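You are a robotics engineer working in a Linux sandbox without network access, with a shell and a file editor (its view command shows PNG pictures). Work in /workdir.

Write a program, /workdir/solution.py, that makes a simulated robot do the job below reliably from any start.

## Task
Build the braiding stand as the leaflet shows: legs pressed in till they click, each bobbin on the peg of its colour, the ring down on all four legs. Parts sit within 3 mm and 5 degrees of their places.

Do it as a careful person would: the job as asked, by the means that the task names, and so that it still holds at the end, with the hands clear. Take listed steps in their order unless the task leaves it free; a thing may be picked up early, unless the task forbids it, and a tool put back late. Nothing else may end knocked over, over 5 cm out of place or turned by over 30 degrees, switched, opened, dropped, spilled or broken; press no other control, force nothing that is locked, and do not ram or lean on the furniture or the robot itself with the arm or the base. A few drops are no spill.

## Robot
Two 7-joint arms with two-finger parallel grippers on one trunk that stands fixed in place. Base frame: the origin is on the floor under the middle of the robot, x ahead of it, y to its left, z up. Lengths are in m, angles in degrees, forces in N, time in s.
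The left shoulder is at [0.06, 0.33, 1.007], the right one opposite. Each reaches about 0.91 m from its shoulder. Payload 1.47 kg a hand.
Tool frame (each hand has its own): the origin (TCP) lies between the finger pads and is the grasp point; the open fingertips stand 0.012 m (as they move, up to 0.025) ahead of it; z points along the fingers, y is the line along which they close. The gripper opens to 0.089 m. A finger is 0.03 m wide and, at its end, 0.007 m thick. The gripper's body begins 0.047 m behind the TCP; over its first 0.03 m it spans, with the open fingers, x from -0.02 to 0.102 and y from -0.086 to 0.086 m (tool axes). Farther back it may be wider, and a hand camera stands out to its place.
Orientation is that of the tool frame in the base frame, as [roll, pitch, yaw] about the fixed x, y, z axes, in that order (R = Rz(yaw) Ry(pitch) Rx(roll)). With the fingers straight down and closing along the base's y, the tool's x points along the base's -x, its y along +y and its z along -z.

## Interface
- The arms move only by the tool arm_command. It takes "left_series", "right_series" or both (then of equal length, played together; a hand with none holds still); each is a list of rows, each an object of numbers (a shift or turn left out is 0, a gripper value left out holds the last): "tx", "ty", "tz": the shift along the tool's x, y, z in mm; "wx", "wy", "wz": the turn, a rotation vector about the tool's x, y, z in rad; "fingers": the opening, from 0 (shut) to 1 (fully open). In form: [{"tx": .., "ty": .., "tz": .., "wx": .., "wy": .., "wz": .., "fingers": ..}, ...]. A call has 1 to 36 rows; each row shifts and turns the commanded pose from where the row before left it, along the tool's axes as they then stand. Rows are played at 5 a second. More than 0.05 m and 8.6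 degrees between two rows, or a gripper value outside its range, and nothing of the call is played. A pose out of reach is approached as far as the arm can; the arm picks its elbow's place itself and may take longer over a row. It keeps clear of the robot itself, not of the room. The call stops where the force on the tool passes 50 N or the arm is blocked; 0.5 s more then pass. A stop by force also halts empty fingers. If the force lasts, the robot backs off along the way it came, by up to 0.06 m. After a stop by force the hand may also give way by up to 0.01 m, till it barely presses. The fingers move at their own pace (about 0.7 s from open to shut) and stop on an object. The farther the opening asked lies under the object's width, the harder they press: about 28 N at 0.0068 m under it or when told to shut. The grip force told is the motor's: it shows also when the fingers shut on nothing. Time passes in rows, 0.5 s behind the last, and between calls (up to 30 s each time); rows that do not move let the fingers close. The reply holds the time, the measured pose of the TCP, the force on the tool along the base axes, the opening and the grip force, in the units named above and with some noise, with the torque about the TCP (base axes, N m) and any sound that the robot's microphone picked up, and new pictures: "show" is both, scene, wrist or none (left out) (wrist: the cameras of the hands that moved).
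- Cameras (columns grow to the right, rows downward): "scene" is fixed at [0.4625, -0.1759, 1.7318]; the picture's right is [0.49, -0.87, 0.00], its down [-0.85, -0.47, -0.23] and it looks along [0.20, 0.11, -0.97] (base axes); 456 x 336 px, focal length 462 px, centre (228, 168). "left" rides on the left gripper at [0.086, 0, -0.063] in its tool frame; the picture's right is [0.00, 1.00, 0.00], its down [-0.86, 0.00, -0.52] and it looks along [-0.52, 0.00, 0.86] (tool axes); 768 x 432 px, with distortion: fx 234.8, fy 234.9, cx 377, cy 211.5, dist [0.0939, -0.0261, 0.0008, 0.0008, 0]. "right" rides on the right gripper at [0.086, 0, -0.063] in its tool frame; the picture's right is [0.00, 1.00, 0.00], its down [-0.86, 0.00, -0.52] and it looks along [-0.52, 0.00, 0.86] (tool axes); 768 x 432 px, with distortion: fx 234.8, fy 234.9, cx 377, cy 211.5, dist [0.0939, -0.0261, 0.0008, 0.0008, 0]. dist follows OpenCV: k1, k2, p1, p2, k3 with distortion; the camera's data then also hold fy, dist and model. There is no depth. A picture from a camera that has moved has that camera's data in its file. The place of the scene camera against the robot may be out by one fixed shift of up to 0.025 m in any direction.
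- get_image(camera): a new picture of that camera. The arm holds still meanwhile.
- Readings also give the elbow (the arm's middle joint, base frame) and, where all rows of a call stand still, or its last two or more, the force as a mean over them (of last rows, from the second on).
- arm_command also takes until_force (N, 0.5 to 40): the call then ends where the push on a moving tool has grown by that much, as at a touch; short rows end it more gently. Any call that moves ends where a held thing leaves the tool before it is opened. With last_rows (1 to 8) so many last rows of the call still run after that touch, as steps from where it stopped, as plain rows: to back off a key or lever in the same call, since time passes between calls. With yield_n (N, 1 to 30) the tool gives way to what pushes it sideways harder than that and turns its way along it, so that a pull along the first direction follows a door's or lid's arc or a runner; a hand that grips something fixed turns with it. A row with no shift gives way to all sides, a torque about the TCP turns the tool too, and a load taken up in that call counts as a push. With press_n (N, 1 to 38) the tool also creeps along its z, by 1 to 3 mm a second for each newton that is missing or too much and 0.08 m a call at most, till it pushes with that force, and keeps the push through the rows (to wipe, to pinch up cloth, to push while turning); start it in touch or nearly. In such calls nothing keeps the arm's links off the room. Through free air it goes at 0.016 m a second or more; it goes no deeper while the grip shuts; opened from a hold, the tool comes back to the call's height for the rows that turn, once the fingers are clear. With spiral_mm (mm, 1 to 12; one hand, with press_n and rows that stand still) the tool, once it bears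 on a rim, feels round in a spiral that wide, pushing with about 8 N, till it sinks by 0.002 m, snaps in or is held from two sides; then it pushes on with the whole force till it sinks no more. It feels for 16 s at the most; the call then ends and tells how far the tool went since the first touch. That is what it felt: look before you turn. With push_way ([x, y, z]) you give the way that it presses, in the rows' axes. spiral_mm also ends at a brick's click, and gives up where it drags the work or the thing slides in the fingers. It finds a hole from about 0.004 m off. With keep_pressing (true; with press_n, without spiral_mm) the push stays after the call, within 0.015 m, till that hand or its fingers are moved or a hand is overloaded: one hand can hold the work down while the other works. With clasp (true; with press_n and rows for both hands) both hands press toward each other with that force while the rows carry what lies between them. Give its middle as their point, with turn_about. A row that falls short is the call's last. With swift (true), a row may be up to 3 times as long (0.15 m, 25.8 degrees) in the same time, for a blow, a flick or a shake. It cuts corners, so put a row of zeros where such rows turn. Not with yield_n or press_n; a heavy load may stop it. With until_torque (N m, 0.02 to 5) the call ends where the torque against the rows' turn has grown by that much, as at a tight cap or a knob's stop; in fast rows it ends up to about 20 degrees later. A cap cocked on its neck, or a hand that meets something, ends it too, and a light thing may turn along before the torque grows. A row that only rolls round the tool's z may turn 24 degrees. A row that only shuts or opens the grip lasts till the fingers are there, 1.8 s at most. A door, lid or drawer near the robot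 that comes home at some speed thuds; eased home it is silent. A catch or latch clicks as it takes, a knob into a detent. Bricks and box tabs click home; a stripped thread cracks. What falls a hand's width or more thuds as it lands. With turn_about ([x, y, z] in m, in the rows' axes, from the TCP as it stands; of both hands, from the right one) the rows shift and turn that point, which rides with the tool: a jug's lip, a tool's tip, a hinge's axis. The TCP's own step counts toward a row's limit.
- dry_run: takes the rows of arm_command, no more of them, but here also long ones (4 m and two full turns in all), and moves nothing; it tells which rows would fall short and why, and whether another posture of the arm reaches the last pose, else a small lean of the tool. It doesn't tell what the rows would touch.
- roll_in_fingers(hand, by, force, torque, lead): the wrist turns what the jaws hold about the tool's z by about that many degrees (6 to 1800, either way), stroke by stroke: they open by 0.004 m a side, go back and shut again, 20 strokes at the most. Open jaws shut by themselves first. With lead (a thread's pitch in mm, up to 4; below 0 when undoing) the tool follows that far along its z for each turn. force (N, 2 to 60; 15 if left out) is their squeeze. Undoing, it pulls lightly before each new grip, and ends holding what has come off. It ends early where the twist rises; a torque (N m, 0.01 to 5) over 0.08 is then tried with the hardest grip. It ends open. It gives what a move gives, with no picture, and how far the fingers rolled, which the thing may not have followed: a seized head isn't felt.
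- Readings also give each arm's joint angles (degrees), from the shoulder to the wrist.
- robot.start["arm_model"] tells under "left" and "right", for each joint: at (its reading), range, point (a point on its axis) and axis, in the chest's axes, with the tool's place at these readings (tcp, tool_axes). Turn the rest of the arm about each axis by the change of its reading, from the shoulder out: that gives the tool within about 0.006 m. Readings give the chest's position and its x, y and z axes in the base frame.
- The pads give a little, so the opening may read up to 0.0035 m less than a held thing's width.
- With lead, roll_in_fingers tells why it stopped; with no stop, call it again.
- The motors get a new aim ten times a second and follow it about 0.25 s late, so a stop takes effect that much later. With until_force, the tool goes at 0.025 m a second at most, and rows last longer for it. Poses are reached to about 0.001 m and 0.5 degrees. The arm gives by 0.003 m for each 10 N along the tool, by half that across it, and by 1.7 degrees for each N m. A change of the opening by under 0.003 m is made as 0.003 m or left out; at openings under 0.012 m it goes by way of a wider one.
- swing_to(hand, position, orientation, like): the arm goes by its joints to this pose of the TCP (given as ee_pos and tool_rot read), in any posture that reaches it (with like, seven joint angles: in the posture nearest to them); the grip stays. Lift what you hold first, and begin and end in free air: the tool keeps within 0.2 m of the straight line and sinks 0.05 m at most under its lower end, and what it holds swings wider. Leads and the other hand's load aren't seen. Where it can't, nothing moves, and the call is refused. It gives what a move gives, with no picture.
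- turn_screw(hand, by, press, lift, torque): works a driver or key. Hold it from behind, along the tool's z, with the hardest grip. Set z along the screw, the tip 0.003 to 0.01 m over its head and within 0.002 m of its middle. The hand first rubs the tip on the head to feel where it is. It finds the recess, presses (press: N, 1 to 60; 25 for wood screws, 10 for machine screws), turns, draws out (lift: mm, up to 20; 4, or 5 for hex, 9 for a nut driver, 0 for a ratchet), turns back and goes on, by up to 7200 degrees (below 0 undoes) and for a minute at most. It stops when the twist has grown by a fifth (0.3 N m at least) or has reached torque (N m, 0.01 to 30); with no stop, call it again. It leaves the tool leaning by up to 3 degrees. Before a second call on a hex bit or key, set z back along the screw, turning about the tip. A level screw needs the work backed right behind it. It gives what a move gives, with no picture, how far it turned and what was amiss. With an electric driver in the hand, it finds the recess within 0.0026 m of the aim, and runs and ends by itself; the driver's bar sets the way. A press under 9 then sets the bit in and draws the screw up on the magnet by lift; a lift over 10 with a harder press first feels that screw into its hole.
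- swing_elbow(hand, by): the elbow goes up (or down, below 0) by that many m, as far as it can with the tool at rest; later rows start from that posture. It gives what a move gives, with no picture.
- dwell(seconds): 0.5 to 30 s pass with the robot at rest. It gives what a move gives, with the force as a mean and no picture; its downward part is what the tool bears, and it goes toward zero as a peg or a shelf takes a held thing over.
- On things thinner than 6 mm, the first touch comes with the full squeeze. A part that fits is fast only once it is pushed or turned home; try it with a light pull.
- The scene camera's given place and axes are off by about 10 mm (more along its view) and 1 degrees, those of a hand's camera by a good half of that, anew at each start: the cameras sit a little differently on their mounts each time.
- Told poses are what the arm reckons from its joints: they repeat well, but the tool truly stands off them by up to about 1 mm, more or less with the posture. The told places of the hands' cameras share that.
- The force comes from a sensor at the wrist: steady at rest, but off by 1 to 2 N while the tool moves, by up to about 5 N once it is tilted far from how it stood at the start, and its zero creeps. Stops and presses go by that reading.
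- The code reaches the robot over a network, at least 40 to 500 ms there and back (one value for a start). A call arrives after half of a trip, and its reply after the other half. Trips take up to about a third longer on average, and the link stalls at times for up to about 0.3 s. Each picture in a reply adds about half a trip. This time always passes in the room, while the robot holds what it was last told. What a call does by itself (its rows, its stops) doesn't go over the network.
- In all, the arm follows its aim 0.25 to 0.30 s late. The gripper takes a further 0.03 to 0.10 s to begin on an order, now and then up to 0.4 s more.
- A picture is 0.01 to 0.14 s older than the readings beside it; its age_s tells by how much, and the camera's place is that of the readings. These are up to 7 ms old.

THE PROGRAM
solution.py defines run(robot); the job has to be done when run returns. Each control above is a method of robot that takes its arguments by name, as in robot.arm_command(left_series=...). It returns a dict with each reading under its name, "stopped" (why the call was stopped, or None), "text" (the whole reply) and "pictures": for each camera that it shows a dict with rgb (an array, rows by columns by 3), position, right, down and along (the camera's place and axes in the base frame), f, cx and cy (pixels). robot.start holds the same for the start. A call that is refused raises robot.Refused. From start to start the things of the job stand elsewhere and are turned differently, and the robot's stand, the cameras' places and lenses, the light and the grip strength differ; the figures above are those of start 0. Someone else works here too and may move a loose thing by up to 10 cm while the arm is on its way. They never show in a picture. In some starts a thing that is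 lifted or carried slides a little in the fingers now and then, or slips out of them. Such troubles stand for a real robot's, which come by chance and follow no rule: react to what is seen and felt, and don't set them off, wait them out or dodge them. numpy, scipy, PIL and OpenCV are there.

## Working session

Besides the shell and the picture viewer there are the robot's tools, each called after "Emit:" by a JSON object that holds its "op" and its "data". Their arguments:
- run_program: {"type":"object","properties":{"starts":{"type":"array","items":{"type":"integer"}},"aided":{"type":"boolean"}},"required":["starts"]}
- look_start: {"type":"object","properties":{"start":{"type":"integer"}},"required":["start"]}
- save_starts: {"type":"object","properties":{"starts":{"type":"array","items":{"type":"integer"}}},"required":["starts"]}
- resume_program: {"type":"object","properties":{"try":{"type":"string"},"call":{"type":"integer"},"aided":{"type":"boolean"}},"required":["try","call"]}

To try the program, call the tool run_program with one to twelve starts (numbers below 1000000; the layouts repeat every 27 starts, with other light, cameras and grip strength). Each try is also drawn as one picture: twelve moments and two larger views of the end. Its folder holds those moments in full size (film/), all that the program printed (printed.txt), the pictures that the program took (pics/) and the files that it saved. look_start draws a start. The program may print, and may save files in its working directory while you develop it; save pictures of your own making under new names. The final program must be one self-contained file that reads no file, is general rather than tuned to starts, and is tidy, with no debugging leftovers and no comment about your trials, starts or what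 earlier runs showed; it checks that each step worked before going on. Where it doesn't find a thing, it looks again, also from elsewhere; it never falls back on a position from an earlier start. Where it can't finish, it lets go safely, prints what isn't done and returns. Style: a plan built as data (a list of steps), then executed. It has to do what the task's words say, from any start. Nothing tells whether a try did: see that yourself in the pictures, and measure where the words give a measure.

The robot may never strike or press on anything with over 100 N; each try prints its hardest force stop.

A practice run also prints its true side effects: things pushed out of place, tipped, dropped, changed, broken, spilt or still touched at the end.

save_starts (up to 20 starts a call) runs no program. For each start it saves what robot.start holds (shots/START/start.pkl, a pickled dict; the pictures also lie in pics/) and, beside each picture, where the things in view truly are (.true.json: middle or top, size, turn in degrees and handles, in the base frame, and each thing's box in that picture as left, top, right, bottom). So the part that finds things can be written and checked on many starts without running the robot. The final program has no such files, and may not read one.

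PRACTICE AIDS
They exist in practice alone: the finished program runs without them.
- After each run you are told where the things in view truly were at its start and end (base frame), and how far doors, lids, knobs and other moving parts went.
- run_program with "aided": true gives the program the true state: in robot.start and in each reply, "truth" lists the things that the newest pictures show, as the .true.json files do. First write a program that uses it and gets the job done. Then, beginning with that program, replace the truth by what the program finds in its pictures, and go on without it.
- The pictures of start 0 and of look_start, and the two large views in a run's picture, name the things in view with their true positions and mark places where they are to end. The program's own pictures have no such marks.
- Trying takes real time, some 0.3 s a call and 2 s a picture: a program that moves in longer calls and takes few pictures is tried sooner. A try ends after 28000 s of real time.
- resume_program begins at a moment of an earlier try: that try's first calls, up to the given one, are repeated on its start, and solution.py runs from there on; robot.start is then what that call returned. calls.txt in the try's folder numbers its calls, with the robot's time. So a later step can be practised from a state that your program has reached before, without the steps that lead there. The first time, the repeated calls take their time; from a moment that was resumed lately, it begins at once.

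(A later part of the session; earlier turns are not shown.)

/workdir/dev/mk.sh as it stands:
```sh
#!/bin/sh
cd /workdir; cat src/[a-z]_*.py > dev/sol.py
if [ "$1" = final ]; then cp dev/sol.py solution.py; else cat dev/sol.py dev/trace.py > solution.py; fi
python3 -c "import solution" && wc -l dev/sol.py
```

```bash
cd /workdir && cat src/a_shapes.py src/b_vision.py
```

```text
"""Builds the braiding stand: four legs, then four bobbins, then the ring.

The hand cameras are first calibrated on the base. Every part is found by fitting a model of
its shape to the pictures, and is looked at again before it is taken and before it is put in.
Grips and paths are chosen against the same models. Lengths are in m, forces in N, and poses
are 4 x 4 matrices in the base frame.
"""
import itertools
from copy import copy
from dataclasses import dataclass, replace

import cv2
import numpy as np
from scipy.ndimage import gaussian_filter1d
from scipy.spatial.transform import Rotation

UP = np.array([0.0, 0.0, 1.0])
RANDOM = np.random.default_rng(0)


# ---------------------------------------------------------------------------------- geometry

def turned(vector):
    """The rotation matrix of a rotation vector."""
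    return Rotation.from_rotvec(vector).as_matrix()


def pose_of(position=(0, 0, 0), rotation=np.eye(3)):
    """One pose, or a stack of them."""
    position, rotation = np.asarray(position, float), np.asarray(rotation, float)
    pose = np.zeros(np.broadcast_shapes(position.shape[:-1], rotation.shape[:-2]) + (4, 4))
    pose[..., :3, :3], pose[..., :3, 3], pose[..., 3, 3] = rotation, position, 1
    return pose


def inverse(pose):
    return np.linalg.inv(pose)


def placed(pose, points):
    """Points given in a frame, seen from outside that frame."""
    return points @ pose[..., :3, :3].swapaxes(-1, -2) + pose[..., None, :3, 3]


def shifted(pose, by):
    moved = pose.copy()
    moved[..., :3, 3] += by
    return moved


def nudged(pose, step):
    """A pose shifted by step[:3] and turned about its own origin by step[3:]."""
    return pose_of(pose[..., :3, 3] + step[..., :3], turned(step[..., 3:]) @ pose[..., :3, :3])


def gap(pose, target):
    """The step that nudges a pose onto a target."""
    twist = Rotation.from_matrix(target[:3, :3] @ pose[:3, :3].T).as_rotvec()
    return np.r_[target[:3, 3] - pose[:3, 3], twist]


def length(vectors):
    return np.sqrt(np.einsum('...i,...i', vectors, vectors))


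def unit(vectors):
    return vectors / np.maximum(length(vectors), 1e-9)[..., None]


def tilt_of(pose):
    """Degrees between a part's axis and the vertical, whichever end is up."""
    return np.degrees(np.arccos(np.minimum(np.abs(pose[..., 2, 2]), 1)))


def slant_of(pose):
    """Degrees between a part's axis and the vertical or the level, whichever is nearer."""
    return np.minimum(tilt_of(pose), 90 - tilt_of(pose))


def levelled(pose):
    """The nearest pose that stands upright or lies flat."""
    axis, tilt = pose[:3, 2] * np.sign(pose[2, 2] or 1), tilt_of(pose)
    return nudged(pose, np.r_[0, 0, 0, unit(np.cross(axis, UP)) * np.radians(tilt - 90 * (tilt > 45))])


def yaw_of(pose):
    return np.degrees(np.arctan2(pose[..., 1, 0], pose[..., 0, 0]))


def yawed(degrees):
    return turned(np.multiply.outer(np.radians(degrees), UP))


def on_level(pose, height):
    """A pose set upright at a height."""
    return pose_of((*pose[:2, 3], height), yawed(yaw_of(pose)))


# ------------------------------------------------------------------------------------ shapes

TABLE, WOOD, WALNUT, RED, GREEN, BLUE, YELLOW, HOLE, PRINT = range(9)
COLOURS = {'green': GREEN, 'blue': BLUE, 'yellow': YELLOW, 'red': RED}


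@dataclass
class Solid:
    """A cylinder along z, or a box, in the frame of its part."""
    paint: int
    centre: np.ndarray
    half: np.ndarray
    round: bool
    bore: float = 0.0
    outlined: bool = True

    def distance(self, points):
        offset = np.abs(points - self.centre)
        beyond = offset - self.half
        if self.round:
            radius = np.hypot(offset[..., 0], offset[..., 1])
            radial = radius - self.half[0]
            if self.bore:
                radial = np.maximum(radial, self.bore - radius)
            beyond = np.stack([radial, beyond[..., 2]], -1)
        return length(np.maximum(beyond, 0)) + np.minimum(beyond.max(-1), 0)

    def entry(self, eye, rays):
        """How many ray lengths from the eye each ray meets the solid; inf for a miss."""
        eye = eye - self.centre
        rays = np.where(np.abs(rays) < 1e-9, 1e-9, rays)
        near = (-np.sign(rays) * self.half - eye) / rays
        far = (np.sign(rays) * self.half - eye) / rays
        near, far = near.max(-1), far.min(-1)
        if self.round:
            square = (rays[..., :2] ** 2).sum(-1)
            middle = -(rays[..., :2] @ eye[:2]) / square
            miss = eye[:2] @ eye[:2] - square * middle ** 2
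            spread = np.sqrt(np.maximum(self.half[0] ** 2 - miss, 0) / square)
            near, far = np.maximum(near, middle - spread), np.minimum(far, middle + spread)
            if self.bore:
                spread = np.sqrt(np.maximum(self.bore ** 2 - miss, 0) / square)
                near = np.where(np.abs(near - middle) < spread, middle + spread, near)
        return np.where((near < far) & (near > 0), near, np.inf)

    def border(self, fractions):
        """Points around the middle of the side wall, and the wall's normals there."""
        if self.round:
            normals = yawed(360 * fractions)[:, :, 0]
            return self.centre + normals * self.half[0], normals
        side, along = np.divmod(4 * fractions, 1)
        axes = yawed(90 * side)
        spots = axes[:, :, 0] + axes[:, :, 1] * (1.7 * along[:, None] - 0.85)
        return self.centre + spots * self.half, axes[:, :, 0]

    def skin(self, count):
        """Random points on the wall and both ends, their normals and the area of each."""
        wall, normals = self.border(RANDOM.random(count))
        wall = wall + np.outer(RANDOM.uniform(-1, 1, count), self.half * UP)
        flat = RANDOM.uniform(-1, 1, (count, 3)) * self.half * [1, 1, 0] + self.centre
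        flat = flat[self.distance(flat) <= 0]
        ends = np.outer(RANDOM.choice([-1, 1], len(flat)), UP)
        girth = (np.pi if self.round else 4) * (self.half[0] + self.half[1])
        areas = np.r_[np.full(count, girth * 2 * self.half[2]),
                      np.full(len(flat), 8 * self.half[0] * self.half[1])]
        return np.vstack([wall, flat + ends * self.half]), np.vstack([normals, ends]), areas

    def outline(self, eye, creases):
        """Points of the silhouette seen from the eye, with tangents and outward directions.

        With `creases`, the edges that face the eye are given too.
        """
        pieces = []
        for end in (-1, 1):
            rim = end * self.half * UP
            count = int(np.clip(500 * self.half[0] / length(self.centre + rim - eye), 20, 80))
            wall, normals = self.border((np.arange(count) + 0.5) / count)
            wall_seen = ((eye - wall) * normals).sum(1) > 0
            end_seen = end * (eye[2] - self.centre[2]) > self.half[2]
            keep = wall_seen | end_seen if creases else wall_seen != end_seen
            pieces.append((wall[keep] + rim, np.cross(UP, normals[keep]), normals[keep]))
        x, y, _ = eye - self.centre
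        if self.round and self.half[2] > 0.005 and np.hypot(x, y) > 1.3 * self.half[0]:
            heights = np.arange(0.002 - self.half[2], self.half[2] - 0.001, 0.003)
            for side in (-1, 1):
                angle = np.arctan2(y, x) + side * np.arccos(self.half[0] / np.hypot(x, y))
                normal = np.tile([np.cos(angle), np.sin(angle), 0], (len(heights), 1))
                line = self.centre + normal * self.half[0] + np.outer(heights, UP)
                pieces.append((line, 0 * normal + UP, normal))
        return [np.vstack(column) for column in zip(*pieces)]


def cylinder(paint, radius, bottom, top, at=(0, 0), **options):
    bottom, top = sorted((bottom, top))
    return Solid(paint, np.array([*at, (bottom + top) / 2]),
                 np.array([radius, radius, (top - bottom) / 2]), True, **options)


def box(paint, size, bottom, top, at=(0, 0), **options):
    return Solid(paint, np.array([*at, (bottom + top) / 2]),
                 np.array([*size, top - bottom]) / 2, False, **options)


def spot(paint, radius, height, at=(0, 0)):
    """A round mark on a face: a coloured disc or the mouth of a hole."""
    return cylinder(paint, radius, height - 0.0001, height + 0.0001, at)


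class Shape:
    """What a kind of part looks like (solids) and what the hand must keep clear of (hull).

    `keys` are the paints by which it is searched for; a `flat` shape always lies level on the table.
    """

    def __init__(self, solids, hull, keys=(), flat=False):
        self.solids, self.hull, self.keys, self.flat = solids, hull, keys, flat
        self.radius = max(length(np.abs(solid.centre) + solid.half) for solid in solids)
        signs = np.array(list(itertools.product((-1, 1), repeat=3)))
        self.corners = np.vstack([solid.centre + signs * solid.half for solid in solids])
        columns = []
        for solid in solids:
            points, normals, areas = solid.skin(1000)
            bare = np.ones(len(points), bool) if not flat else normals[:, 2] > -0.5
            for other in solids:
                bare &= other.distance(points + 0.00005 * normals) > 0
            weight = {WOOD: 1, HOLE: 8}.get(solid.paint, 4)
            columns.append((points[bare], normals[bare], np.full(bare.sum(), solid.paint), weight * areas[bare]))
        points, normals, paints, weights = (np.concatenate(column) for column in zip(*columns))
        drawn = np.searchsorted(np.cumsum(weights), (np.arange(160) + 0.5) / 160 * weights.sum())
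        self.points, self.normals, self.paints = points[drawn], normals[drawn], paints[drawn]


CORNERS = [np.array(corner) for corner in [(1, -1), (1, 1), (-1, -1), (-1, 1)]]
HOLES = [0.0389 * corner for corner in CORNERS]
PEGS = {name: 0.0742 * corner for name, corner in zip(COLOURS, CORNERS)}
BASE_TOP, PEG_TOP = 0.024, 0.046
LEG_RADIUS, LEG_END, LEG_SHOULDER = 0.0108, 0.0585, 0.0435
BOBBIN_RADIUS, BOBBIN_END = 0.0178, 0.02
RING_RADIUS, RING_BORE, RING_FACE = 0.08, 0.029, 0.009
LEG_SEAT, BOBBIN_SEAT, RING_SEAT = 0.067, 0.044, 0.118
BOARD_TOP, RAIL_TOP, RAIL_OFFSET, LEG_STORED = 0.011, 0.031, 0.036, 0.0735
SLOTS = (-0.087, -0.029, 0.029, 0.087)
REST_TOP, LEAFLET_SLOPE = 0.027, 54


def base_shape():
    plate = box(WOOD, (0.1996, 0.1996), 0.001, BASE_TOP)
    pegs = [cylinder(WOOD, 0.004, BASE_TOP, PEG_TOP, at, outlined=False) for at in PEGS.values()]
    marks = [spot(COLOURS[name], 0.0213, BASE_TOP, at) for name, at in PEGS.items()]
    marks += [spot(HOLE, 0.0078, BASE_TOP, at) for at in HOLES]
    return Shape([plate, *pegs, *marks], [plate, *pegs], tuple(COLOURS.values()), flat=True)


def board_shape():
    solids = [box(WOOD, (0.244, 0.136), 0, BOARD_TOP), box(WOOD, (0.238, 0.036), 0, RAIL_TOP, (0, RAIL_OFFSET))]
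    pins = [cylinder(WOOD, 0.004, BOARD_TOP, 0.025, (x, -0.034)) for x in SLOTS]
    return Shape(solids, solids + pins, (WOOD,), flat=True)


def rest_shape():
    plate = box(WOOD, (0.17, 0.17), 0, 0.011)
    rails = [box(WOOD, (0.15, 0.014), 0, REST_TOP, (0, y)) for y in (-0.058, 0.058)]
    rails += [box(WOOD, (0.014, 0.15), 0, REST_TOP, (x, 0)) for x in (-0.058, 0.058)]
    return Shape([plate], [plate, *rails], flat=True)


def leaflet_shape():
    sheet = [box(PRINT, (0.33, 0.44), -0.004, 0, (0.165, 0))]
    return Shape(sheet, sheet, flat=True)


def leg_shape():
    solids = [cylinder(WALNUT, LEG_RADIUS, -LEG_SHOULDER, LEG_SHOULDER)]
    solids += [cylinder(WALNUT, 0.008, end * LEG_SHOULDER, end * LEG_END) for end in (-1, 1)]
    return Shape(solids, [cylinder(WALNUT, LEG_RADIUS, -LEG_END, LEG_END)], (WALNUT,))


def bobbin_shape(paint):
    solids = [cylinder(paint, 0.0163, -0.0128, 0.0128)]
    for end in (-1, 1):
        solids += [cylinder(WOOD, BOBBIN_RADIUS, end * 0.0128, end * 0.0185),
                   cylinder(WOOD, 0.016, end * 0.0185, end * BOBBIN_END, outlined=False),
                   spot(HOLE, 0.0043, end * BOBBIN_END)]
    return Shape(solids, [cylinder(WOOD, BOBBIN_RADIUS, -BOBBIN_END, BOBBIN_END)], (paint,))


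def ring_shape():
    rim = cylinder(WOOD, 0.0797, -0.0074, 0.0074, bore=RING_BORE)
    faces = cylinder(WOOD, 0.078, -RING_FACE, RING_FACE, bore=0.031, outlined=False)
    holes = [spot(HOLE, 0.0079, end * RING_FACE, at) for at in HOLES for end in (-1, 1)]
    hull = cylinder(WOOD, RING_RADIUS, -RING_FACE, RING_FACE, bore=RING_BORE)
    return Shape([rim, faces, *holes], [hull], (WOOD, HOLE))


class Thing:
    """A part in the room. Its pose is None while it is not known where it is."""

    def __init__(self, name, kind, shape):
        self.name, self.kind, self.shape = name, kind, shape
        self.pose = self.last_pose = None
        self.since = 0  # the first picture that shows it where it is now
        self.sightings = []  # the views in which it was found
        self.given_up = False  # looked for from everywhere in vain
        self.riders = {}  # the parts that stand on it, with their poses in its frame

    def at(self, pose):
        """A stand-in for the thing, at another pose."""
        stand_in = copy(self)
        stand_in.pose = pose
        return stand_in

    def distance(self, points):
        local = placed(inverse(self.pose), points)
        return np.min([solid.distance(local) for solid in self.shape.hull], 0)

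    def laden_shape(self):
        """Its shape together with the parts that stand on it."""
        solids = [replace(solid, centre=solid.centre + pose[:3, 3])
                  for rider, pose in self.riders.items() for solid in rider.shape.solids]
        keys = {key for thing in [self, *self.riders] for key in thing.shape.keys} - {WOOD, HOLE}
        return Shape(self.shape.solids + solids, self.shape.hull, sorted(keys), True) if solids else self.shape

    def entry(self, eye, rays):
        """The distance to this thing along each ray, and the paint met there."""
        local = inverse(self.pose)
        eye, rays = placed(local, eye[None])[0], rays @ local[:3, :3].T
        entries = np.array([solid.entry(eye, rays) for solid in self.shape.solids])
        return entries.min(0), np.array([solid.paint for solid in self.shape.solids])[entries.argmin(0)]


def hand_balls(opening):
    """Balls (x, y, z, radius) in the tool frame that cover fingers, gripper, camera and wrist."""
    half = 500 * opening
    out = np.sqrt(55 ** 2 - (half - 9) ** 2) - 42
    balls = [(92, 0, -73, 22), (70, 0, -92, 16), (50, 0, -108, 16), (0, 0, -90, 31),
             (0, 0, -165, 42), (0, 0, -205, 47), (0, 0, -247, 55), (0, 0, -290, 55)]
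    for side in (-1, 1):
        for z, radius in ((9, 3.8), (3, 4), (-4, 4.7), (-12, 5.4), (-21, 6)):
            across = np.linspace(radius - 15.8, 15.8 - radius, 4)
            balls += [(x, side * (half + radius), out + z, radius) for x in across]
        root, knuckle = np.array([half + 12, out - 30]), np.array([42 + 0.75 * half, 1.5 * out - 61.5])
        for y, z in (root, (root + knuckle) / 2, knuckle, (knuckle + [35, -100]) / 2):
            balls.append((0, side * y, z, 12))
< truncated lines 342-443 >
...cv2.morphologyEx(light, cv2.MORPH_CLOSE, np.ones((41, 41), np.uint8))
        matches[HOLE] = np.clip((closed - light - 0.1) / 0.35, 0, 1) * (1 - matches[RED:HOLE].sum(0))
        matches[PRINT] = 1
        return matches

    def in_sight(self, points, things):
        """Which points are hidden neither by things nor by the fingers."""
        rays = points - self.eye
        reach, ways = length(rays), unit(rays)
        centres, radii = self.balls[:, :3] - self.eye, self.balls[:, 3]
        along = ways @ centres.T
        free = ~((length(centres) ** 2 - along ** 2 < radii ** 2) & (along < reach[:, None] + radii)).any(1)
        for thing in things + self.moved_since:
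            centre = thing.pose[:3, 3] - self.eye
            near = free & (centre @ centre - (ways @ centre) ** 2 < thing.shape.radius ** 2)
            if near.any():
                free[near] = thing.entry(self.eye, ways[near])[0] > reach[near] - 0.001
        return free

    def backdrop(self, things):
        """The depth and the paint that things account for, at every second pixel."""
        rays = self.rays(self.grid)
        depth, paint = np.full(rays.shape[:2], np.inf), np.full(rays.shape[:2], TABLE)
        for thing in things + self.moved_since:
            pixels, _, _ = self.project(placed(thing.pose, thing.shape.corners))
            low, high = (pixels.min(0) // 2).astype(int), (pixels.max(0) // 2 + 1).astype(int)
            window = np.s_[low[1]:high[1], low[0]:high[0]]
            entry, met = thing.entry(self.eye, rays[window].reshape(-1, 3))
            entry, met = entry.reshape(depth[window].shape), met.reshape(depth[window].shape)
            paint[window] = np.where(entry < depth[window], met, paint[window])
            depth[window] = np.minimum(entry, depth[window])
        for (x, y, z), radius in zip(placed(inverse(self.pose), self.balls[:, :3]), self.balls[:, 3]):
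            if z > radius:
                centre = (np.array([x, y]) * self.focal / z + self.middle) / 2
                size = 0.5 * self.focal * radius * np.sqrt(x * x + y * y + z * z) / z ** 2
                cv2.circle(depth, centre.round().astype(int).tolist(), int(size + 0.5), 0, -1)
        return depth, paint


def table_tint(tints):
    """The commonest tint that has the tint of wood beside it."""
    bins = np.arange(-0.8, 0.8, 0.01)
    counts = cv2.GaussianBlur(np.histogram2d(*tints.T, [bins, bins])[0], (0, 0), 2)
    beside = np.roll(counts, [-round(100 * step) for step in TINTS[WOOD][0]], (0, 1))
    peak = np.unravel_index((counts * np.sqrt(beside)).argmax(), counts.shape)
    return np.float32(bins[list(peak)] + 0.005)


# ---------------------------------------------------------------------- finding by the colours

class Evidence:
    """How much better a paint would explain each pixel of a view than the known things do."""

    def __init__(self, view, known):
        self.view = view
        self.depth, paint = view.backdrop(known)
        matches = np.float32(view.matches[:, ::2, ::2])
        explained = np.take_along_axis(matches, paint[None], 0)[0] + 0.4 * matches[WALNUT] * (paint == WOOD)
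        around = cv2.dilate((1 << paint).astype(np.uint16), np.ones((3, 3), np.uint8))
        self.gains = np.array([matches[k] * (around >> k & 1 == 0) - explained * (paint != k) for k in range(PRINT)])
        self.gains[WOOD] -= 0.5 * matches[HOLE] * (paint == TABLE)
        self.gains[HOLE] = np.where(paint < WALNUT, 2 * matches[HOLE] - 0.7, -0.3)

    def weigh(self, shape, poses):
        """For each pose: what its visible surface gains, and how much of the surface is visible."""
        points = placed(poses, shape.points)
        pixels, depth, inside = self.view.project(points)
        normals = shape.normals @ poses[..., :3, :3].swapaxes(-1, -2)
        facing = np.einsum('...i,...i', normals, unit(self.view.eye - points))
        cells = np.minimum(pixels / 2 + 0.5, self.view.size // 2 - 1).astype(int)
        cells = cells[..., 1], cells[..., 0]
        weights = np.maximum(facing, 0) * (inside & (self.depth[cells] > depth - 0.012))
        return (weights * self.gains[(shape.paints, *cells)]).mean(-1), weights.mean(-1)

    def clues(self, paint):
        """Pixels of a paint that nothing known accounts for."""
        strong = ((self.gains[paint] > 0.5) & (self.depth > 0)).astype(np.uint8)
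        pixels = self.view.grid[cv2.erode(strong, np.ones((2, 2), np.uint8)) > 0]
        return pixels[in_work_area(self.view.at_height(pixels, TABLE_HEIGHT + 0.03))]


def lowest_point(shape, poses):
    """How far a round part reaches below its middle."""
    radius, _, half = shape.hull[0].half
    upright = np.minimum(np.abs(poses[..., 2, 2]), 1)
    return half * upright + radius * np.sqrt(1 - upright ** 2)


def resting_poses(shape, table, count):
    """Random poses over the origin in which a shape might stand, lie or lean on the table or on a flat thing."""
    tilts = RANDOM.choice([0, 0, np.pi / 2, 0.4, 0.8, 1.2], count) * (not shape.flat)
    spins = yawed(RANDOM.uniform(0, 360, (2, count)).ravel()).reshape(2, count, 3, 3)
    poses = pose_of((0, 0, table), spins[0] @ turned(np.outer(tilts, [0, 1, 0])) @ spins[1])
    if not shape.flat:
        poses[:, 2, 3] += lowest_point(shape, poses) + RANDOM.choice([0, 0, BOARD_TOP, 0.026], count)
    return poses


def guesses(shape, evidence, table, count):
    """Resting poses that put some point of a shape on an unexplained pixel of that point's paint."""
    batches = []
    for source, paint in itertools.product(evidence, shape.keys):
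        clues = source.clues(paint)
        if len(clues):
            poses = resting_poses(shape, table, count)
            points = placed(poses, RANDOM.choice(shape.points[shape.paints == paint], (count, 1)))[:, 0]
            batches.append(shifted(poses, source.view.at_height(RANDOM.choice(clues, count), points[:, 2]) - points))
    return RANDOM.permutation(np.concatenate(batches))[:count] if batches else np.empty((0, 4, 4))


def climb(merits, poses, spread):
    """The best pose found by scattering ever closer around the best so far."""
    for kept, shrink in ((60, 1), (40, 0.8), (24, 0.6), (12, 0.4), (8, 0.3), (6, 0.2), (4, 0.15)):
        best = poses[np.argsort(-merits(poses))[:kept]]
        steps = RANDOM.normal(size=(500, 6)) * spread * shrink
        poses = np.concatenate([best, nudged(RANDOM.choice(best, len(steps)), steps)])
    return poses[merits(poses).argmax()]


def search(shape, evidence, table, rejected=(), obstacles=()):
    """The pose that the colours speak for most, away from rejected ones and obstacles; None without a clue."""
    def merits(trials):
        merit = sum(source.weigh(shape, trials)[0] for source in evidence) - ~in_work_area(trials[:, :3, 3])
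        for pose in rejected:
            merit -= (length(trials[:, :3, 3] - pose[:3, 3]) < 0.015) & (np.abs(trials[:, :3, 2] @ pose[:3, 2]) > 0.9)
        if not shape.flat:
            height = trials[:, 2, 3] - lowest_point(shape, trials) - table
            merit -= 10 * (np.maximum(-0.002 - height, 0) + np.maximum(height - 0.13, 0))
            points = placed(trials, probes)
            buried = np.zeros(points.shape[:2], bool)
            for thing in obstacles:
                near = length(points - thing.pose[:3, 3]) < thing.shape.radius
                buried[near] |= thing.distance(points[near]) < -0.003
            merit -= 3 * buried.mean(-1)
        return merit

    probes = shape.points[(shape.paints != HOLE) & (np.abs(shape.points[:, 2]) < LEG_SHOULDER)][::4]
    spread = [0.007, 0.007, 0, 0, 0, 0.008 / shape.radius] if shape.flat else [0.007, 0.007, 0.005, 0.2, 0.2, 0.25]
    poses = guesses(shape, evidence, table, 3000)
    return climb(merits, poses, np.array(spread)) if len(poses) else None


def search_leaflet(views, behind):
    """The sloping sheet, somewhere behind a point, on which the print of all views coincides."""
    points = np.array([(x, y, 0) for x in np.arange(0.01, 0.15, 0.014) for y in np.arange(-0.2, 0.201, 0.0125)])
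    prints = [np.clip(cv2.GaussianBlur(light, (0, 0), 1.5) - cv2.GaussianBlur(light, (0, 0), 10), -0.3, 0.3)
              for light in (view.softened().mean(-1) for view in views)]

    def merits(trials):
        projections = [view.project(placed(trials, points)) for view in views]
        values = np.array([sample(image, pixels) * inside for image, (pixels, _, inside) in zip(prints, projections)])
        return (values.sum(0) ** 2 - (values ** 2).sum(0)).sum(-1)

    x, y, yaw = np.reshape(np.meshgrid(np.arange(0.1, 0.36, 0.005), [-0.08, 0, 0.08], np.arange(-12, 13, 3)), (3, -1))
    poses = pose_of(behind + np.c_[x, y, 0 * x], yawed(yaw) @ turned([0, -np.radians(LEAFLET_SLOPE), 0]))
    return climb(merits, poses, np.array([0.003, 0.03, 0, 0, 0, 0.02]))


def agreement(shape, evidence, pose):
    """The gain per visible surface (from -1 to 1), and the share of the surface that is visible."""
    gain, visible = np.sum([source.weigh(shape, pose) for source in evidence], 0)
    return gain / (visible + 0.02), visible


# ----------------------------------------------------------------------- fitting to the edges

def visible_outline(thing, view, others, creases=False):
    """The points of a thing's outline that a view shows: places, pixels, outward normals, paints."""
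    eye = placed(inverse(thing.pose), view.eye[None])[0]
    pieces = [(*solid.outline(eye, creases), solid.paint) for solid in thing.shape.solids if solid.outlined or creases]
    paints = np.concatenate([np.full(len(piece[0]), piece[3]) for piece in pieces])
    points, tangents, outwards = (np.vstack([piece[k] for piece in pieces]) @ thing.pose[:3, :3].T for k in range(3))
    points = points + thing.pose[:3, 3]
    pixels, _, keep = view.project(points)
    keep &= view.in_sight(points + 0.0004 * outwards, [thing, *others])
    if thing.riders:
        keep &= view.in_sight(points - 0.002 * outwards, others)
    normals = unit(view.project(points + 0.0001 * tangents)[0] - pixels)[:, ::-1] * [1, -1]
    normals *= np.sign(((view.project(points + 0.0001 * outwards)[0] - pixels) * normals).sum(1))[:, None]
    return points[keep], pixels[keep], normals[keep], paints[keep]


def crispness(thing, view, soft, shifts):
    """For each of some shifts of a thing, how well its edges lie on edges of their own direction (0 to 1)."""
    points, _, normals, _ = visible_outline(thing, view, [], creases=True)
    if not len(points):
        return np.zeros(len(shifts))
    pixels, depth, _ = view.project(points + shifts[:, None])
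    leeway = np.maximum(0.8, 0.0004 * view.focal / depth)[..., None]
    lines = np.concatenate([pixels + side * leeway * normals for side in (-1, 0, 1)])
    across, along = (length(sample(soft, lines + way) - sample(soft, lines - way))
                     for way in (normals, normals[:, ::-1] * [1, -1]))
    ratings = np.maximum(across - along, 0) / (across + along + 0.03)
    return ratings.reshape(3, len(shifts), -1).max(0).sum(1) / (len(points) + 5)


def match_edges(thing, view, others, window):
    """Pairs the visible outline of a thing with edges in a view, at most `window` pixels off.

    Returns the outline's points, the normals in the picture, the edge pixels and their weights.
    """
    points, pixels, normals, paints = visible_outline(thing, view, others)
    if not len(points):
        return None
    steps = np.arange(-window - 3, window + 3.1, 0.5)
    lines = pixels[:, None] + steps[:, None] * normals[:, None]
    colours = sample(view.rgb, lines)
    slope = length(gaussian_filter1d(colours, 1.6, axis=1, order=1))
    match = np.zeros(slope.shape, np.float32)
    for paint in np.unique(paints):
        match[paints == paint] = sample(view.matches[paint], lines[paints == paint])
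    match = gaussian_filter1d(match, 1.5, axis=1)
    inner, outer, before, peak, after = match[:, 2:-10], match[:, 10:-2], slope[:, 5:-7], slope[:, 6:-6], slope[:, 7:-5]
    contrast = peak / (colours[:, 6:-6].mean(-1) + 15)
    rating = contrast / (contrast + 0.04) * (inner + 0.1) * (1.25 - outer) * ((peak >= before) & (peak > after))
    best = (rating * np.exp(-0.7 * (steps[6:-6] / window) ** 2)).argmax(1)
    before, peak, after, rating = (values[np.arange(len(best)), best] for values in (before, peak, after, rating))
    offsets = steps[6:-6][best] + 0.25 * np.clip((before - after) / (before - 2 * peak + after - 1e-6), -1, 1)
    return points, normals, pixels + offsets[:, None] * normals, np.minimum(rating / 0.4, 1)


def refine(thing, views, others, windows, expected, spread, axes=np.eye(3), cameras=()):
    """Fits a thing's pose, and the mounts of the given cameras, to the edges in the views.

    `spread` is how far the pose may be from `expected` along and about the `axes`. Returns for
    each view how many points of the outline lie on an edge, and how many are visible.
    """
    firmness = np.diag(1 / np.concatenate([spread] + [[0.015] * 3 + [0.02] * 3] * len(cameras)) ** 2)
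    basis = np.kron(np.eye(2), axes)
    firmness[:6, :6] = basis @ firmness[:6, :6] @ basis.T
    for window in windows:
        pairs = [(view, match_edges(thing, view, others, window)) for view in views]
        start = inverse(thing.pose)
        for _ in range(3):
            normal = firmness.copy()
            offsets = [gap(thing.pose, expected)] + [gap(camera.mount, np.eye(4)) for camera in cameras]
            pull = firmness @ np.concatenate(offsets)
            support = []
            for view, pair in pairs:
                if pair is None:
                    support.append((0, 0))
                    continue
                points, normals, edges, weights = pair
                points = placed(thing.pose @ start, points)
                pixels, depth, _ = view.project(points)
                misses = ((edges - pixels) * normals).sum(1)
                slopes = np.c_[normals * view.focal, -(normals * (pixels - view.middle)).sum(1)] / depth[:, None]
                slopes = slopes @ view.pose[:3, :3].T
                rows = [slopes, np.cross(points - thing.pose[:3, 3], slopes)]
                for camera in cameras:
                    own = -view.told[:3, :3] * (camera is view.camera)
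                    rows += [slopes @ own, np.cross(points - view.eye, slopes) @ own]
                rows = np.hstack(rows)
                near = np.abs(misses) < np.maximum(1.2, 0.0005 * view.focal / depth)
                support.append((np.sum(near & (weights > 0.25)), len(misses)))
                weights = weights / (1 + (misses / max(0.5, 0.3 * window)) ** 2) / 1.5 ** 2
                normal += rows.T @ (rows * weights[:, None])
                pull += rows.T @ (misses * weights)
            step = np.linalg.solve(normal, pull).reshape(-1, 6)
            thing.pose = nudged(thing.pose, step[0])
            for camera, change in zip(cameras, step[1:]):
                camera.mount = nudged(camera.mount, change)
    return np.array(support)
```

```bash
cd /workdir && dev/mk.sh final && awk 'length>120' solution.py | wc -l && grep -n -i -E "truth|trace|pickle|open\(|debug|start [0-9]|trial|aided|import " solution.py; grep -n "print(" solution.py; cp solution.py dev/final_v1.py; python3 -m pyflakes solution.py 2>&1 | head
```

```text
1956 dev/sol.py
0
8:import itertools
9:from copy import copy
10:from dataclasses import dataclass, replace
12:import cv2
13:import numpy as np
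14:from scipy.ndimage import gaussian_filter1d
15:from scipy.spatial.transform import Rotation
564:    def merits(trials):
565:        merit = sum(source.weigh(shape, trials)[0] for source in evidence) - ~in_work_area(trials[:, :3, 3])
567:            merit -= (length(trials[:, :3, 3] - pose[:3, 3]) < 0.015) & (np.abs(trials[:, :3, 2] @ pose[:3, 2]) > 0.9)
569:            height = trials[:, 2, 3] - lowest_point(shape, trials) - table
571:            points = placed(trials, probes)
591:    def merits(trials):
592:        projections = [view.project(placed(trials, points)) for view in views]
808:            trial = thing.at(start)
809:            refine(trial, views, others, (8, 5, 3), start, loose)
810:            expected, spread = self.prior(thing, trial.pose, 0.004, 5)
811:            support = refine(trial, views, others, (3, 2), expected, spread)
812:            fits.append((share(support) + 0.02 * (slant_of(expected) < 0.1), trial.pose))
877:        trial = copy(thing)
878:        support = refine(trial, [view], others, (6, 4, 3, 2), *self.prior(thing, thing.pose, 0.002, 2))
885:        moved = length(trial.pose[:2, 3] - thing.pose[:2, 3]) > 0.003
895:            self.ride(thing, trial.pose, self.base.riders[thing])
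900:        if len(views) > 2 and slant_of(trial.pose) > 2 and self.settle(thing, trial.pose, views):
903:            refine(trial, views, others, (3, 2), *self.prior(thing, trial.pose, 0.002, 2))
904:        self.put(thing, trial.pose)
941:            trial, sag = thing.at(pose), 0.1 if thing.kind == 'ring' else 0.003
943:            refine(trial, [view], [], (9, 5, 3) if thing.kind == 'ring' else (3, 2), pose, spread, axes)
944:            return rated(trial.pose, swivel, np.zeros((1, 3)))[0] + 0.01, trial.pose, swivel
969:        def merits(trials):
970:            from_pads = thing.shape.hull[0].distance(placed(inverse(trials), 0.005 * UP[None]))[:, 0]
971:            gain = sum(source.weigh(thing.shape, tool @ trials)[0] for source in evidence)
977:        trials = [thing.at(shifted(pose, slide * pose[:3, 2])) for slide in np.linspace(-0.018, 0.018, 7)]
979:        shares = [share(refine(trial, views, self.known(), (5, 3, 2), trial.pose, leeway, tool[:3, :3]))
980:                  for trial in trials]
981:        quality, trial = max(shares), trials[np.argmax(shares)]
983:            self.slid = max(self.slid + (thing.pose - trial.pose)[2, 3], 0)
984:            thing.pose = trial.pose
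1944:            print(f'{step.title}: {trouble}.')
1954:            print('Not done: ' + '; '.join(left.title for left in PLAN[number:]) + '.')
1956:    print('The stand is built.')
python3.13: No module named pyflakes
```

```bash
cd /workdir && cat src/c_room.py
```

```text
# ---------------------------------------------------------------------------------- the room

def share(support):
    """The share of the visible outline that lies on edges; little where hardly any is visible."""
    on_edge, visible = np.sum(support, 0)
    return on_edge / (visible + 5)


class Room:
    """Where the things on the table are, kept up to date from the pictures."""

    NEEDED_SHARE = {'base': 0.6, 'board': 0.3, 'ring': 0.6, 'leg': 0.6, 'bobbin': 0.5}

    def __init__(self):
        self.table = TABLE_HEIGHT
        self.front = WORK_AREA[0, 0]  # what is carried nearer to the robot than this could fall off the table
        self.base, self.board = Thing('base', 'base', base_shape()), Thing('leg board', 'board', board_shape())
        self.ring, self.rest = Thing('ring', 'ring', ring_shape()), Thing('ring rest', 'rest', rest_shape())
        self.leaflet = Thing('leaflet', 'leaflet', leaflet_shape())
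        self.legs = [Thing('leg', 'leg', leg_shape()) for _ in SLOTS]
        self.bobbins = {name: Thing(f'{name} bobbin', 'bobbin', bobbin_shape(paint)) for name, paint in COLOURS.items()}
        self.board.riders = {leg: pose_of((x, RAIL_OFFSET, LEG_STORED)) for leg, x in zip(self.legs, SLOTS)}
        self.loose = [self.base, self.ring, self.board, *self.legs, *self.bobbins.values()]
        self.held = None
        self.slid, self.shaken = 0.0, False  # how far the held thing has slid, and whether it may well have turned
        self.examined = False  # whether it has been measured from aside
        self.views = []

    def known(self, *without):
        """The things whose places are known, other than the one in the hand."""
        return [thing for thing in [*self.loose, self.rest, self.leaflet]
                if thing.pose is not None and thing is not self.held and thing not in without]

    def views_of(self, thing, most=8):
        return [view for view in self.views if view.number >= thing.since][-most:]

    def floor_under(self, point):
        """The height of the flat thing, or else the table, that lies under a point."""
        flats = [thing for thing in (self.base, self.board, self.rest) if thing.pose is not None]
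        return max([self.table] + [point[2] - thing.entry(point, -UP[None])[0][0] for thing in flats])

    def prior(self, thing, pose, shift, degrees):
        """What a pose is drawn toward in a fit, and how far it may differ: things tend to rest level."""
        spread = np.repeat([shift, np.radians(degrees)], 3)
        if thing.shape.flat:
            pose, spread[2:5] = on_level(pose, self.table), (0.001, 0.004, 0.004)
        elif slant_of(pose) < (10 if thing.kind == 'bobbin' else 4):
            pose, spread[3:5] = levelled(pose), 0.02 if thing.kind == 'ring' else 0.004
            height = pose[2, 3] - lowest_point(thing.shape, pose) - self.floor_under(pose[:3, 3])
            if thing in self.board.riders:
                height = pose[2, 3] - self.table - LEG_STORED
            if thing is self.ring:
                height = pose[2, 3] - self.table - REST_TOP - RING_FACE
            if thing in self.base.riders:
                spread[:2] = 0.0005
            elif abs(height) < 0.007:
                pose, spread[2] = shifted(pose, -height * UP), 0.0003
        return pose, spread

    def put(self, thing, pose):
        """Sets a thing's pose; what stands on it goes along."""
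        thing.pose = pose
        for rider, local in thing.riders.items():
            rider.pose = None if pose is None else pose @ local

    def unload(self, thing):
        for carrier in (self.base, self.board):
            carrier.riders.pop(thing, None)

    def hold(self, thing):
        self.unload(thing)
        for view in set(self.views).union(*(other.sightings for other in self.loose)):
            view.moved_since.append(copy(thing))
        self.held, self.slid, self.shaken, self.examined = thing, 0.0, slant_of(thing.pose) > 2, False

    def lose(self, thing, since):
        self.unload(thing)
        thing.last_pose = thing.pose
        self.put(thing, None)
        for lost in (thing, *thing.riders):
            lost.since = since

    def calibrate(self, views):
        """Fits the cameras' mounts and the base together; True if every view bears the fit out."""
        cameras = list({id(view.camera): view.camera for view in views}.values())
        support = refine(self.base, views, [], (14, 10, 6, 4, 3, 2, 2), self.base.pose,
                         [0.03, 0.03, 0.01, 0.002, 0.002, 0.1], cameras=cameras)
        self.table, self.front = self.base.pose[2, 3], self.base.pose[0, 3] - 0.1
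        return all(share([entry]) > 0.6 for entry in support)

    def settle(self, thing, pose, views):
        """Fits a thing to the views, starting at and about a pose; True if the pictures bear it out."""
        if thing is self.base:
            self.put(thing, pose)  # its riders hide some of it
        others, fits = self.known(thing), []
        loose = self.prior(thing, pose, 0.01, 15)[1] if thing.shape.flat else np.repeat([0.01, 0.26], 3)
        starts = [pose] + [levelled(pose)] * bool(2 < slant_of(pose) < 25)
        if thing.kind == 'leg':
            starts += [shifted(pose, slide * pose[:3, 2]) for slide in (-0.007, 0.007)]
        for start in starts:
            trial = thing.at(start)
            refine(trial, views, others, (8, 5, 3), start, loose)
            expected, spread = self.prior(thing, trial.pose, 0.004, 5)
            support = refine(trial, views, others, (3, 2), expected, spread)
            fits.append((share(support) + 0.02 * (slant_of(expected) < 0.1), trial.pose))
        quality, pose = max(fits, key=lambda fit: fit[0])
        gain, _ = agreement(thing.shape, [Evidence(view, others) for view in views], pose)
        found = quality >= self.NEEDED_SHARE[thing.kind] and gain >= 0.1
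        self.put(thing, pose if found else None)
        return found

    def find(self, thing):
        """Searches the pictures for a thing whose place is not known."""
        views = self.views_of(thing)
        if len(views) < (1 if thing.shape.flat else 2):
            return False
        if thing.last_pose is not None and self.settle(thing, thing.last_pose, views):
            return self.confirm(thing, views)
        shape, rejected = thing.laden_shape(), []
        evidence = [Evidence(view, self.known(thing)) for view in views]
        for _ in range(5):
            pose = search(shape, evidence, self.table, rejected, self.known(thing))
            if pose is None:
                break
            if self.settle(thing, pose, views):
                return self.confirm(thing, views)
            rejected.append(pose)
        return False

    def confirm(self, thing, views):
        """Draws the consequences of a find; False if the thing has yet to be seen from another side."""
        ways = np.reshape([unit(thing.pose[:3, 3] - view.eye) for view in views
                           if len(visible_outline(thing, view, self.known(thing))[0]) > 15], (-1, 3))
        if not thing.shape.flat and len(views) < 6 and (ways @ ways.T > 0.96).all():
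            self.lose(thing, thing.since)
            return False
        thing.sightings = views
        if thing is self.board:
            for leg in list(thing.riders):
                if not self.settle(leg, leg.pose, views):
                    self.lose(leg, thing.since)
            if len(thing.riders) > 1:
                slots = np.array([local[:3, 3] for local in thing.riders.values()])
                legs = np.array([leg.pose[:3, 3] for leg in thing.riders])
                row = (slots[:, 0] - slots[:, 0].mean()) @ legs
                rotation = yawed(np.degrees(np.arctan2(row[1], row[0])))
                thing.pose = on_level(pose_of(legs.mean(0) - rotation @ slots.mean(0), rotation), self.table)
        if thing is self.ring and self.rest.pose is None:
            if abs(thing.pose[2, 3] - RING_FACE - REST_TOP - self.table) < 0.005:
                self.rest.pose = on_level(thing.pose, self.table)
        return True

    def missing(self):
        return [thing for thing in self.loose if thing.pose is None and thing is not self.held]

    def find_all(self, things):
        for thing in things:
            if thing.pose is None:  # it may have been found along with what it stands on
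                self.find(thing)

    def check(self, thing, view, update):
        """Whether a view shows a thing where it was; None if it shows too little of it.

        With `update`, the thing's pose is also fitted anew. A base that has slid is always followed.
        """
        others = self.known(thing)
        gain, visible = agreement(thing.shape, [Evidence(view, others)], thing.pose)
        if visible < 0.05:
            return None
        trial = copy(thing)
        support = refine(trial, [view], others, (6, 4, 3, 2), *self.prior(thing, thing.pose, 0.002, 2))
        quality, needed = share(support), self.NEEDED_SHARE[thing.kind]
        if support[0, 1] < 30:
            return False if gain < -0.4 else None
        if quality < needed:
            gone = quality < (needed if gain < -0.25 else 0.6 * needed if gain < 0.15 else 0.3 * needed)
            return False if gone or (thing is self.base and support[0, 1] > 60 and quality < 0.5) else None
        moved = length(trial.pose[:2, 3] - thing.pose[:2, 3]) > 0.003
        if not update and not (moved and thing is self.base):
            return True
        if moved and slant_of(thing.pose) > 10:  # it was leaning, and may have toppled
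            return False
        if moved:
            for passenger in (thing, *thing.riders):
                passenger.since = view.number
            self.unload(thing)
        if thing in self.base.riders:
            self.ride(thing, trial.pose, self.base.riders[thing])
            return True
        views = self.views_of(thing, 5)
        if slant_of(thing.pose) > 2:
            views = [old for old in thing.sightings if old.number >= thing.since and old not in views] + views
        if len(views) > 2 and slant_of(trial.pose) > 2 and self.settle(thing, trial.pose, views):
            return True
        if not thing.shape.flat:
            refine(trial, views, others, (3, 2), *self.prior(thing, trial.pose, 0.002, 2))
        self.put(thing, trial.pose)
        return True

    def ride(self, thing, pose, seat):
        """Notes that a thing is in a seat of the base, with the height and tilt of a pose."""
        local = inverse(self.base.pose) @ pose
        local[:2, 3] = seat[:2, 3]
        self.base.riders[thing] = local
        thing.pose = self.base.pose @ local

    def take_in(self, view, focus):
        """Checks every thing against a new view. Returns those of `focus` that it has confirmed."""
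        self.views = self.views[-11:] + [view]
        confirmed = []
        for thing in self.loose:
            if thing in self.known() and (thing not in self.base.riders or (thing in focus and self.base in confirmed)):
                there = self.check(thing, view, thing in focus)
                if there is False:
                    self.lose(thing, view.number)
                elif there and thing in focus:
                    confirmed.append(thing)
        return confirmed

    def fit_held(self, view, tool):
        """Fits the held thing. It can slide down and turn along the pads, and mostly does neither."""
        thing, soft, up = self.held, view.softened(), way_in(tool)
        axes = np.column_stack([np.cross(tool[:3, 1], up), tool[:3, 1], up])
        grid = 0.0008 * np.array(list(itertools.product(range(-3, 4), range(-3, 4), [0]))) @ axes.T
        end_on = abs(unit(thing.pose[:3, 3] - view.eye) @ thing.pose[:3, 2]) > 0.9
        swivel_doubt = 0.03 if self.shaken else 0.2 if thing.kind == 'bobbin' and end_on else 0.08

        def rated(pose, swivel, shifts=grid):
            merits = crispness(thing.at(pose), view, soft, shifts) - (length(shifts) / 0.015) ** 2
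            doubt = min(0.045, 8 * abs((pose - thing.pose)[:3, 3] @ up)) + swivel_doubt * bool(swivel)
            return merits.max() - doubt, shifted(pose, shifts[merits.argmax()]), swivel

        def polished(pose, swivel):
            trial, sag = thing.at(pose), 0.1 if thing.kind == 'ring' else 0.003
            spread = [0.002, 0.001, 0.002, sag, 0.03 if swivel or thing.kind == 'ring' else 0.002, sag]
            refine(trial, [view], [], (9, 5, 3) if thing.kind == 'ring' else (3, 2), pose, spread, axes)
            return rated(trial.pose, swivel, np.zeros((1, 3)))[0] + 0.01, trial.pose, swivel

        drops = np.arange(-self.slid - 0.004, 0.065 if thing.kind == 'leg' else 0.025, 0.002)
        changes = [(0, 0)] + [(drop, 0) for drop in drops]
        changes += itertools.product((-0.003, 0, 0.003, 0.008), (-0.5, -0.4, -0.3, -0.2, -0.1, 0.1, 0.2, 0.3, 0.4, 0.5))
        fits = [rated(nudged(tool, np.r_[-drop * up, swivel * tool[:3, 1]]) @ inverse(tool) @ thing.pose, swivel)
                for drop, swivel in changes]
        fits += [polished(pose, swivel) for _, pose, swivel in fits[:1] + sorted(fits, key=lambda fit: fit[0])[-3:]]
        quality, pose, swivel = max(fits, key=lambda fit: fit[0])
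        if quality > 0.4:
            self.slid += (thing.pose - pose)[:3, 3] @ up
            thing.pose = shifted(pose, min(self.slid, 0) * up)
            self.slid, self.shaken = max(self.slid, 0), self.shaken and thing.kind == 'leg'
        if thing.kind == 'leg' and not self.examined:  # seen from its end, a leg that has shifted far is hard to judge
            self.shaken |= bool(quality < 0.5 or swivel or self.slid > 0.02)
        view.moved_since = [copy(thing)]

    def fit_held_from_aside(self, views, tool, opening):
        """Fits the held thing to views of the other hand, wherever it is between the pads."""
        thing, balls = self.held, hand_balls(opening)
        for view in views:
            view.balls = np.vstack([view.balls, np.c_[placed(tool, balls[:, :3]), balls[:, 3]]])
            view.moved_since = []
        evidence = [Evidence(view, self.known()) for view in views]

        def merits(trials):
            from_pads = thing.shape.hull[0].distance(placed(inverse(trials), 0.005 * UP[None]))[:, 0]
            gain = sum(source.weigh(thing.shape, tool @ trials)[0] for source in evidence)
            return gain - 10 * np.maximum(from_pads - 0.008, 0)

        spread = np.array([0.025, 0.0005, 0.025, 0.005, 0.4, 0.005])
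        scatter = nudged(inverse(tool) @ thing.pose, RANDOM.normal(size=(3000, 6)) * spread)
        pose = tool @ climb(merits, scatter, 0.2 * spread)
        trials = [thing.at(shifted(pose, slide * pose[:3, 2])) for slide in np.linspace(-0.018, 0.018, 7)]
        leeway = spread * [0.2, 1, 0.2, 1, 0.2, 1]
        shares = [share(refine(trial, views, self.known(), (5, 3, 2), trial.pose, leeway, tool[:3, :3]))
                  for trial in trials]
        quality, trial = max(shares), trials[np.argmax(shares)]
        if quality > 0.5:
            self.slid = max(self.slid + (thing.pose - trial.pose)[2, 3], 0)
            thing.pose = trial.pose
        self.shaken, self.examined = False, True

    def clearance(self, centres, radii, without=()):
        """The least room between any of some balls and the table or a known thing."""
        room = centres[..., 2] - self.table
        for thing in self.known(*without):
            near = length(centres - thing.pose[:3, 3]) - radii < thing.shape.radius + 0.03
            if near.any():
                room[near] = np.minimum(room[near], thing.distance(centres[near]))
        return (room - radii).min(-1)
```

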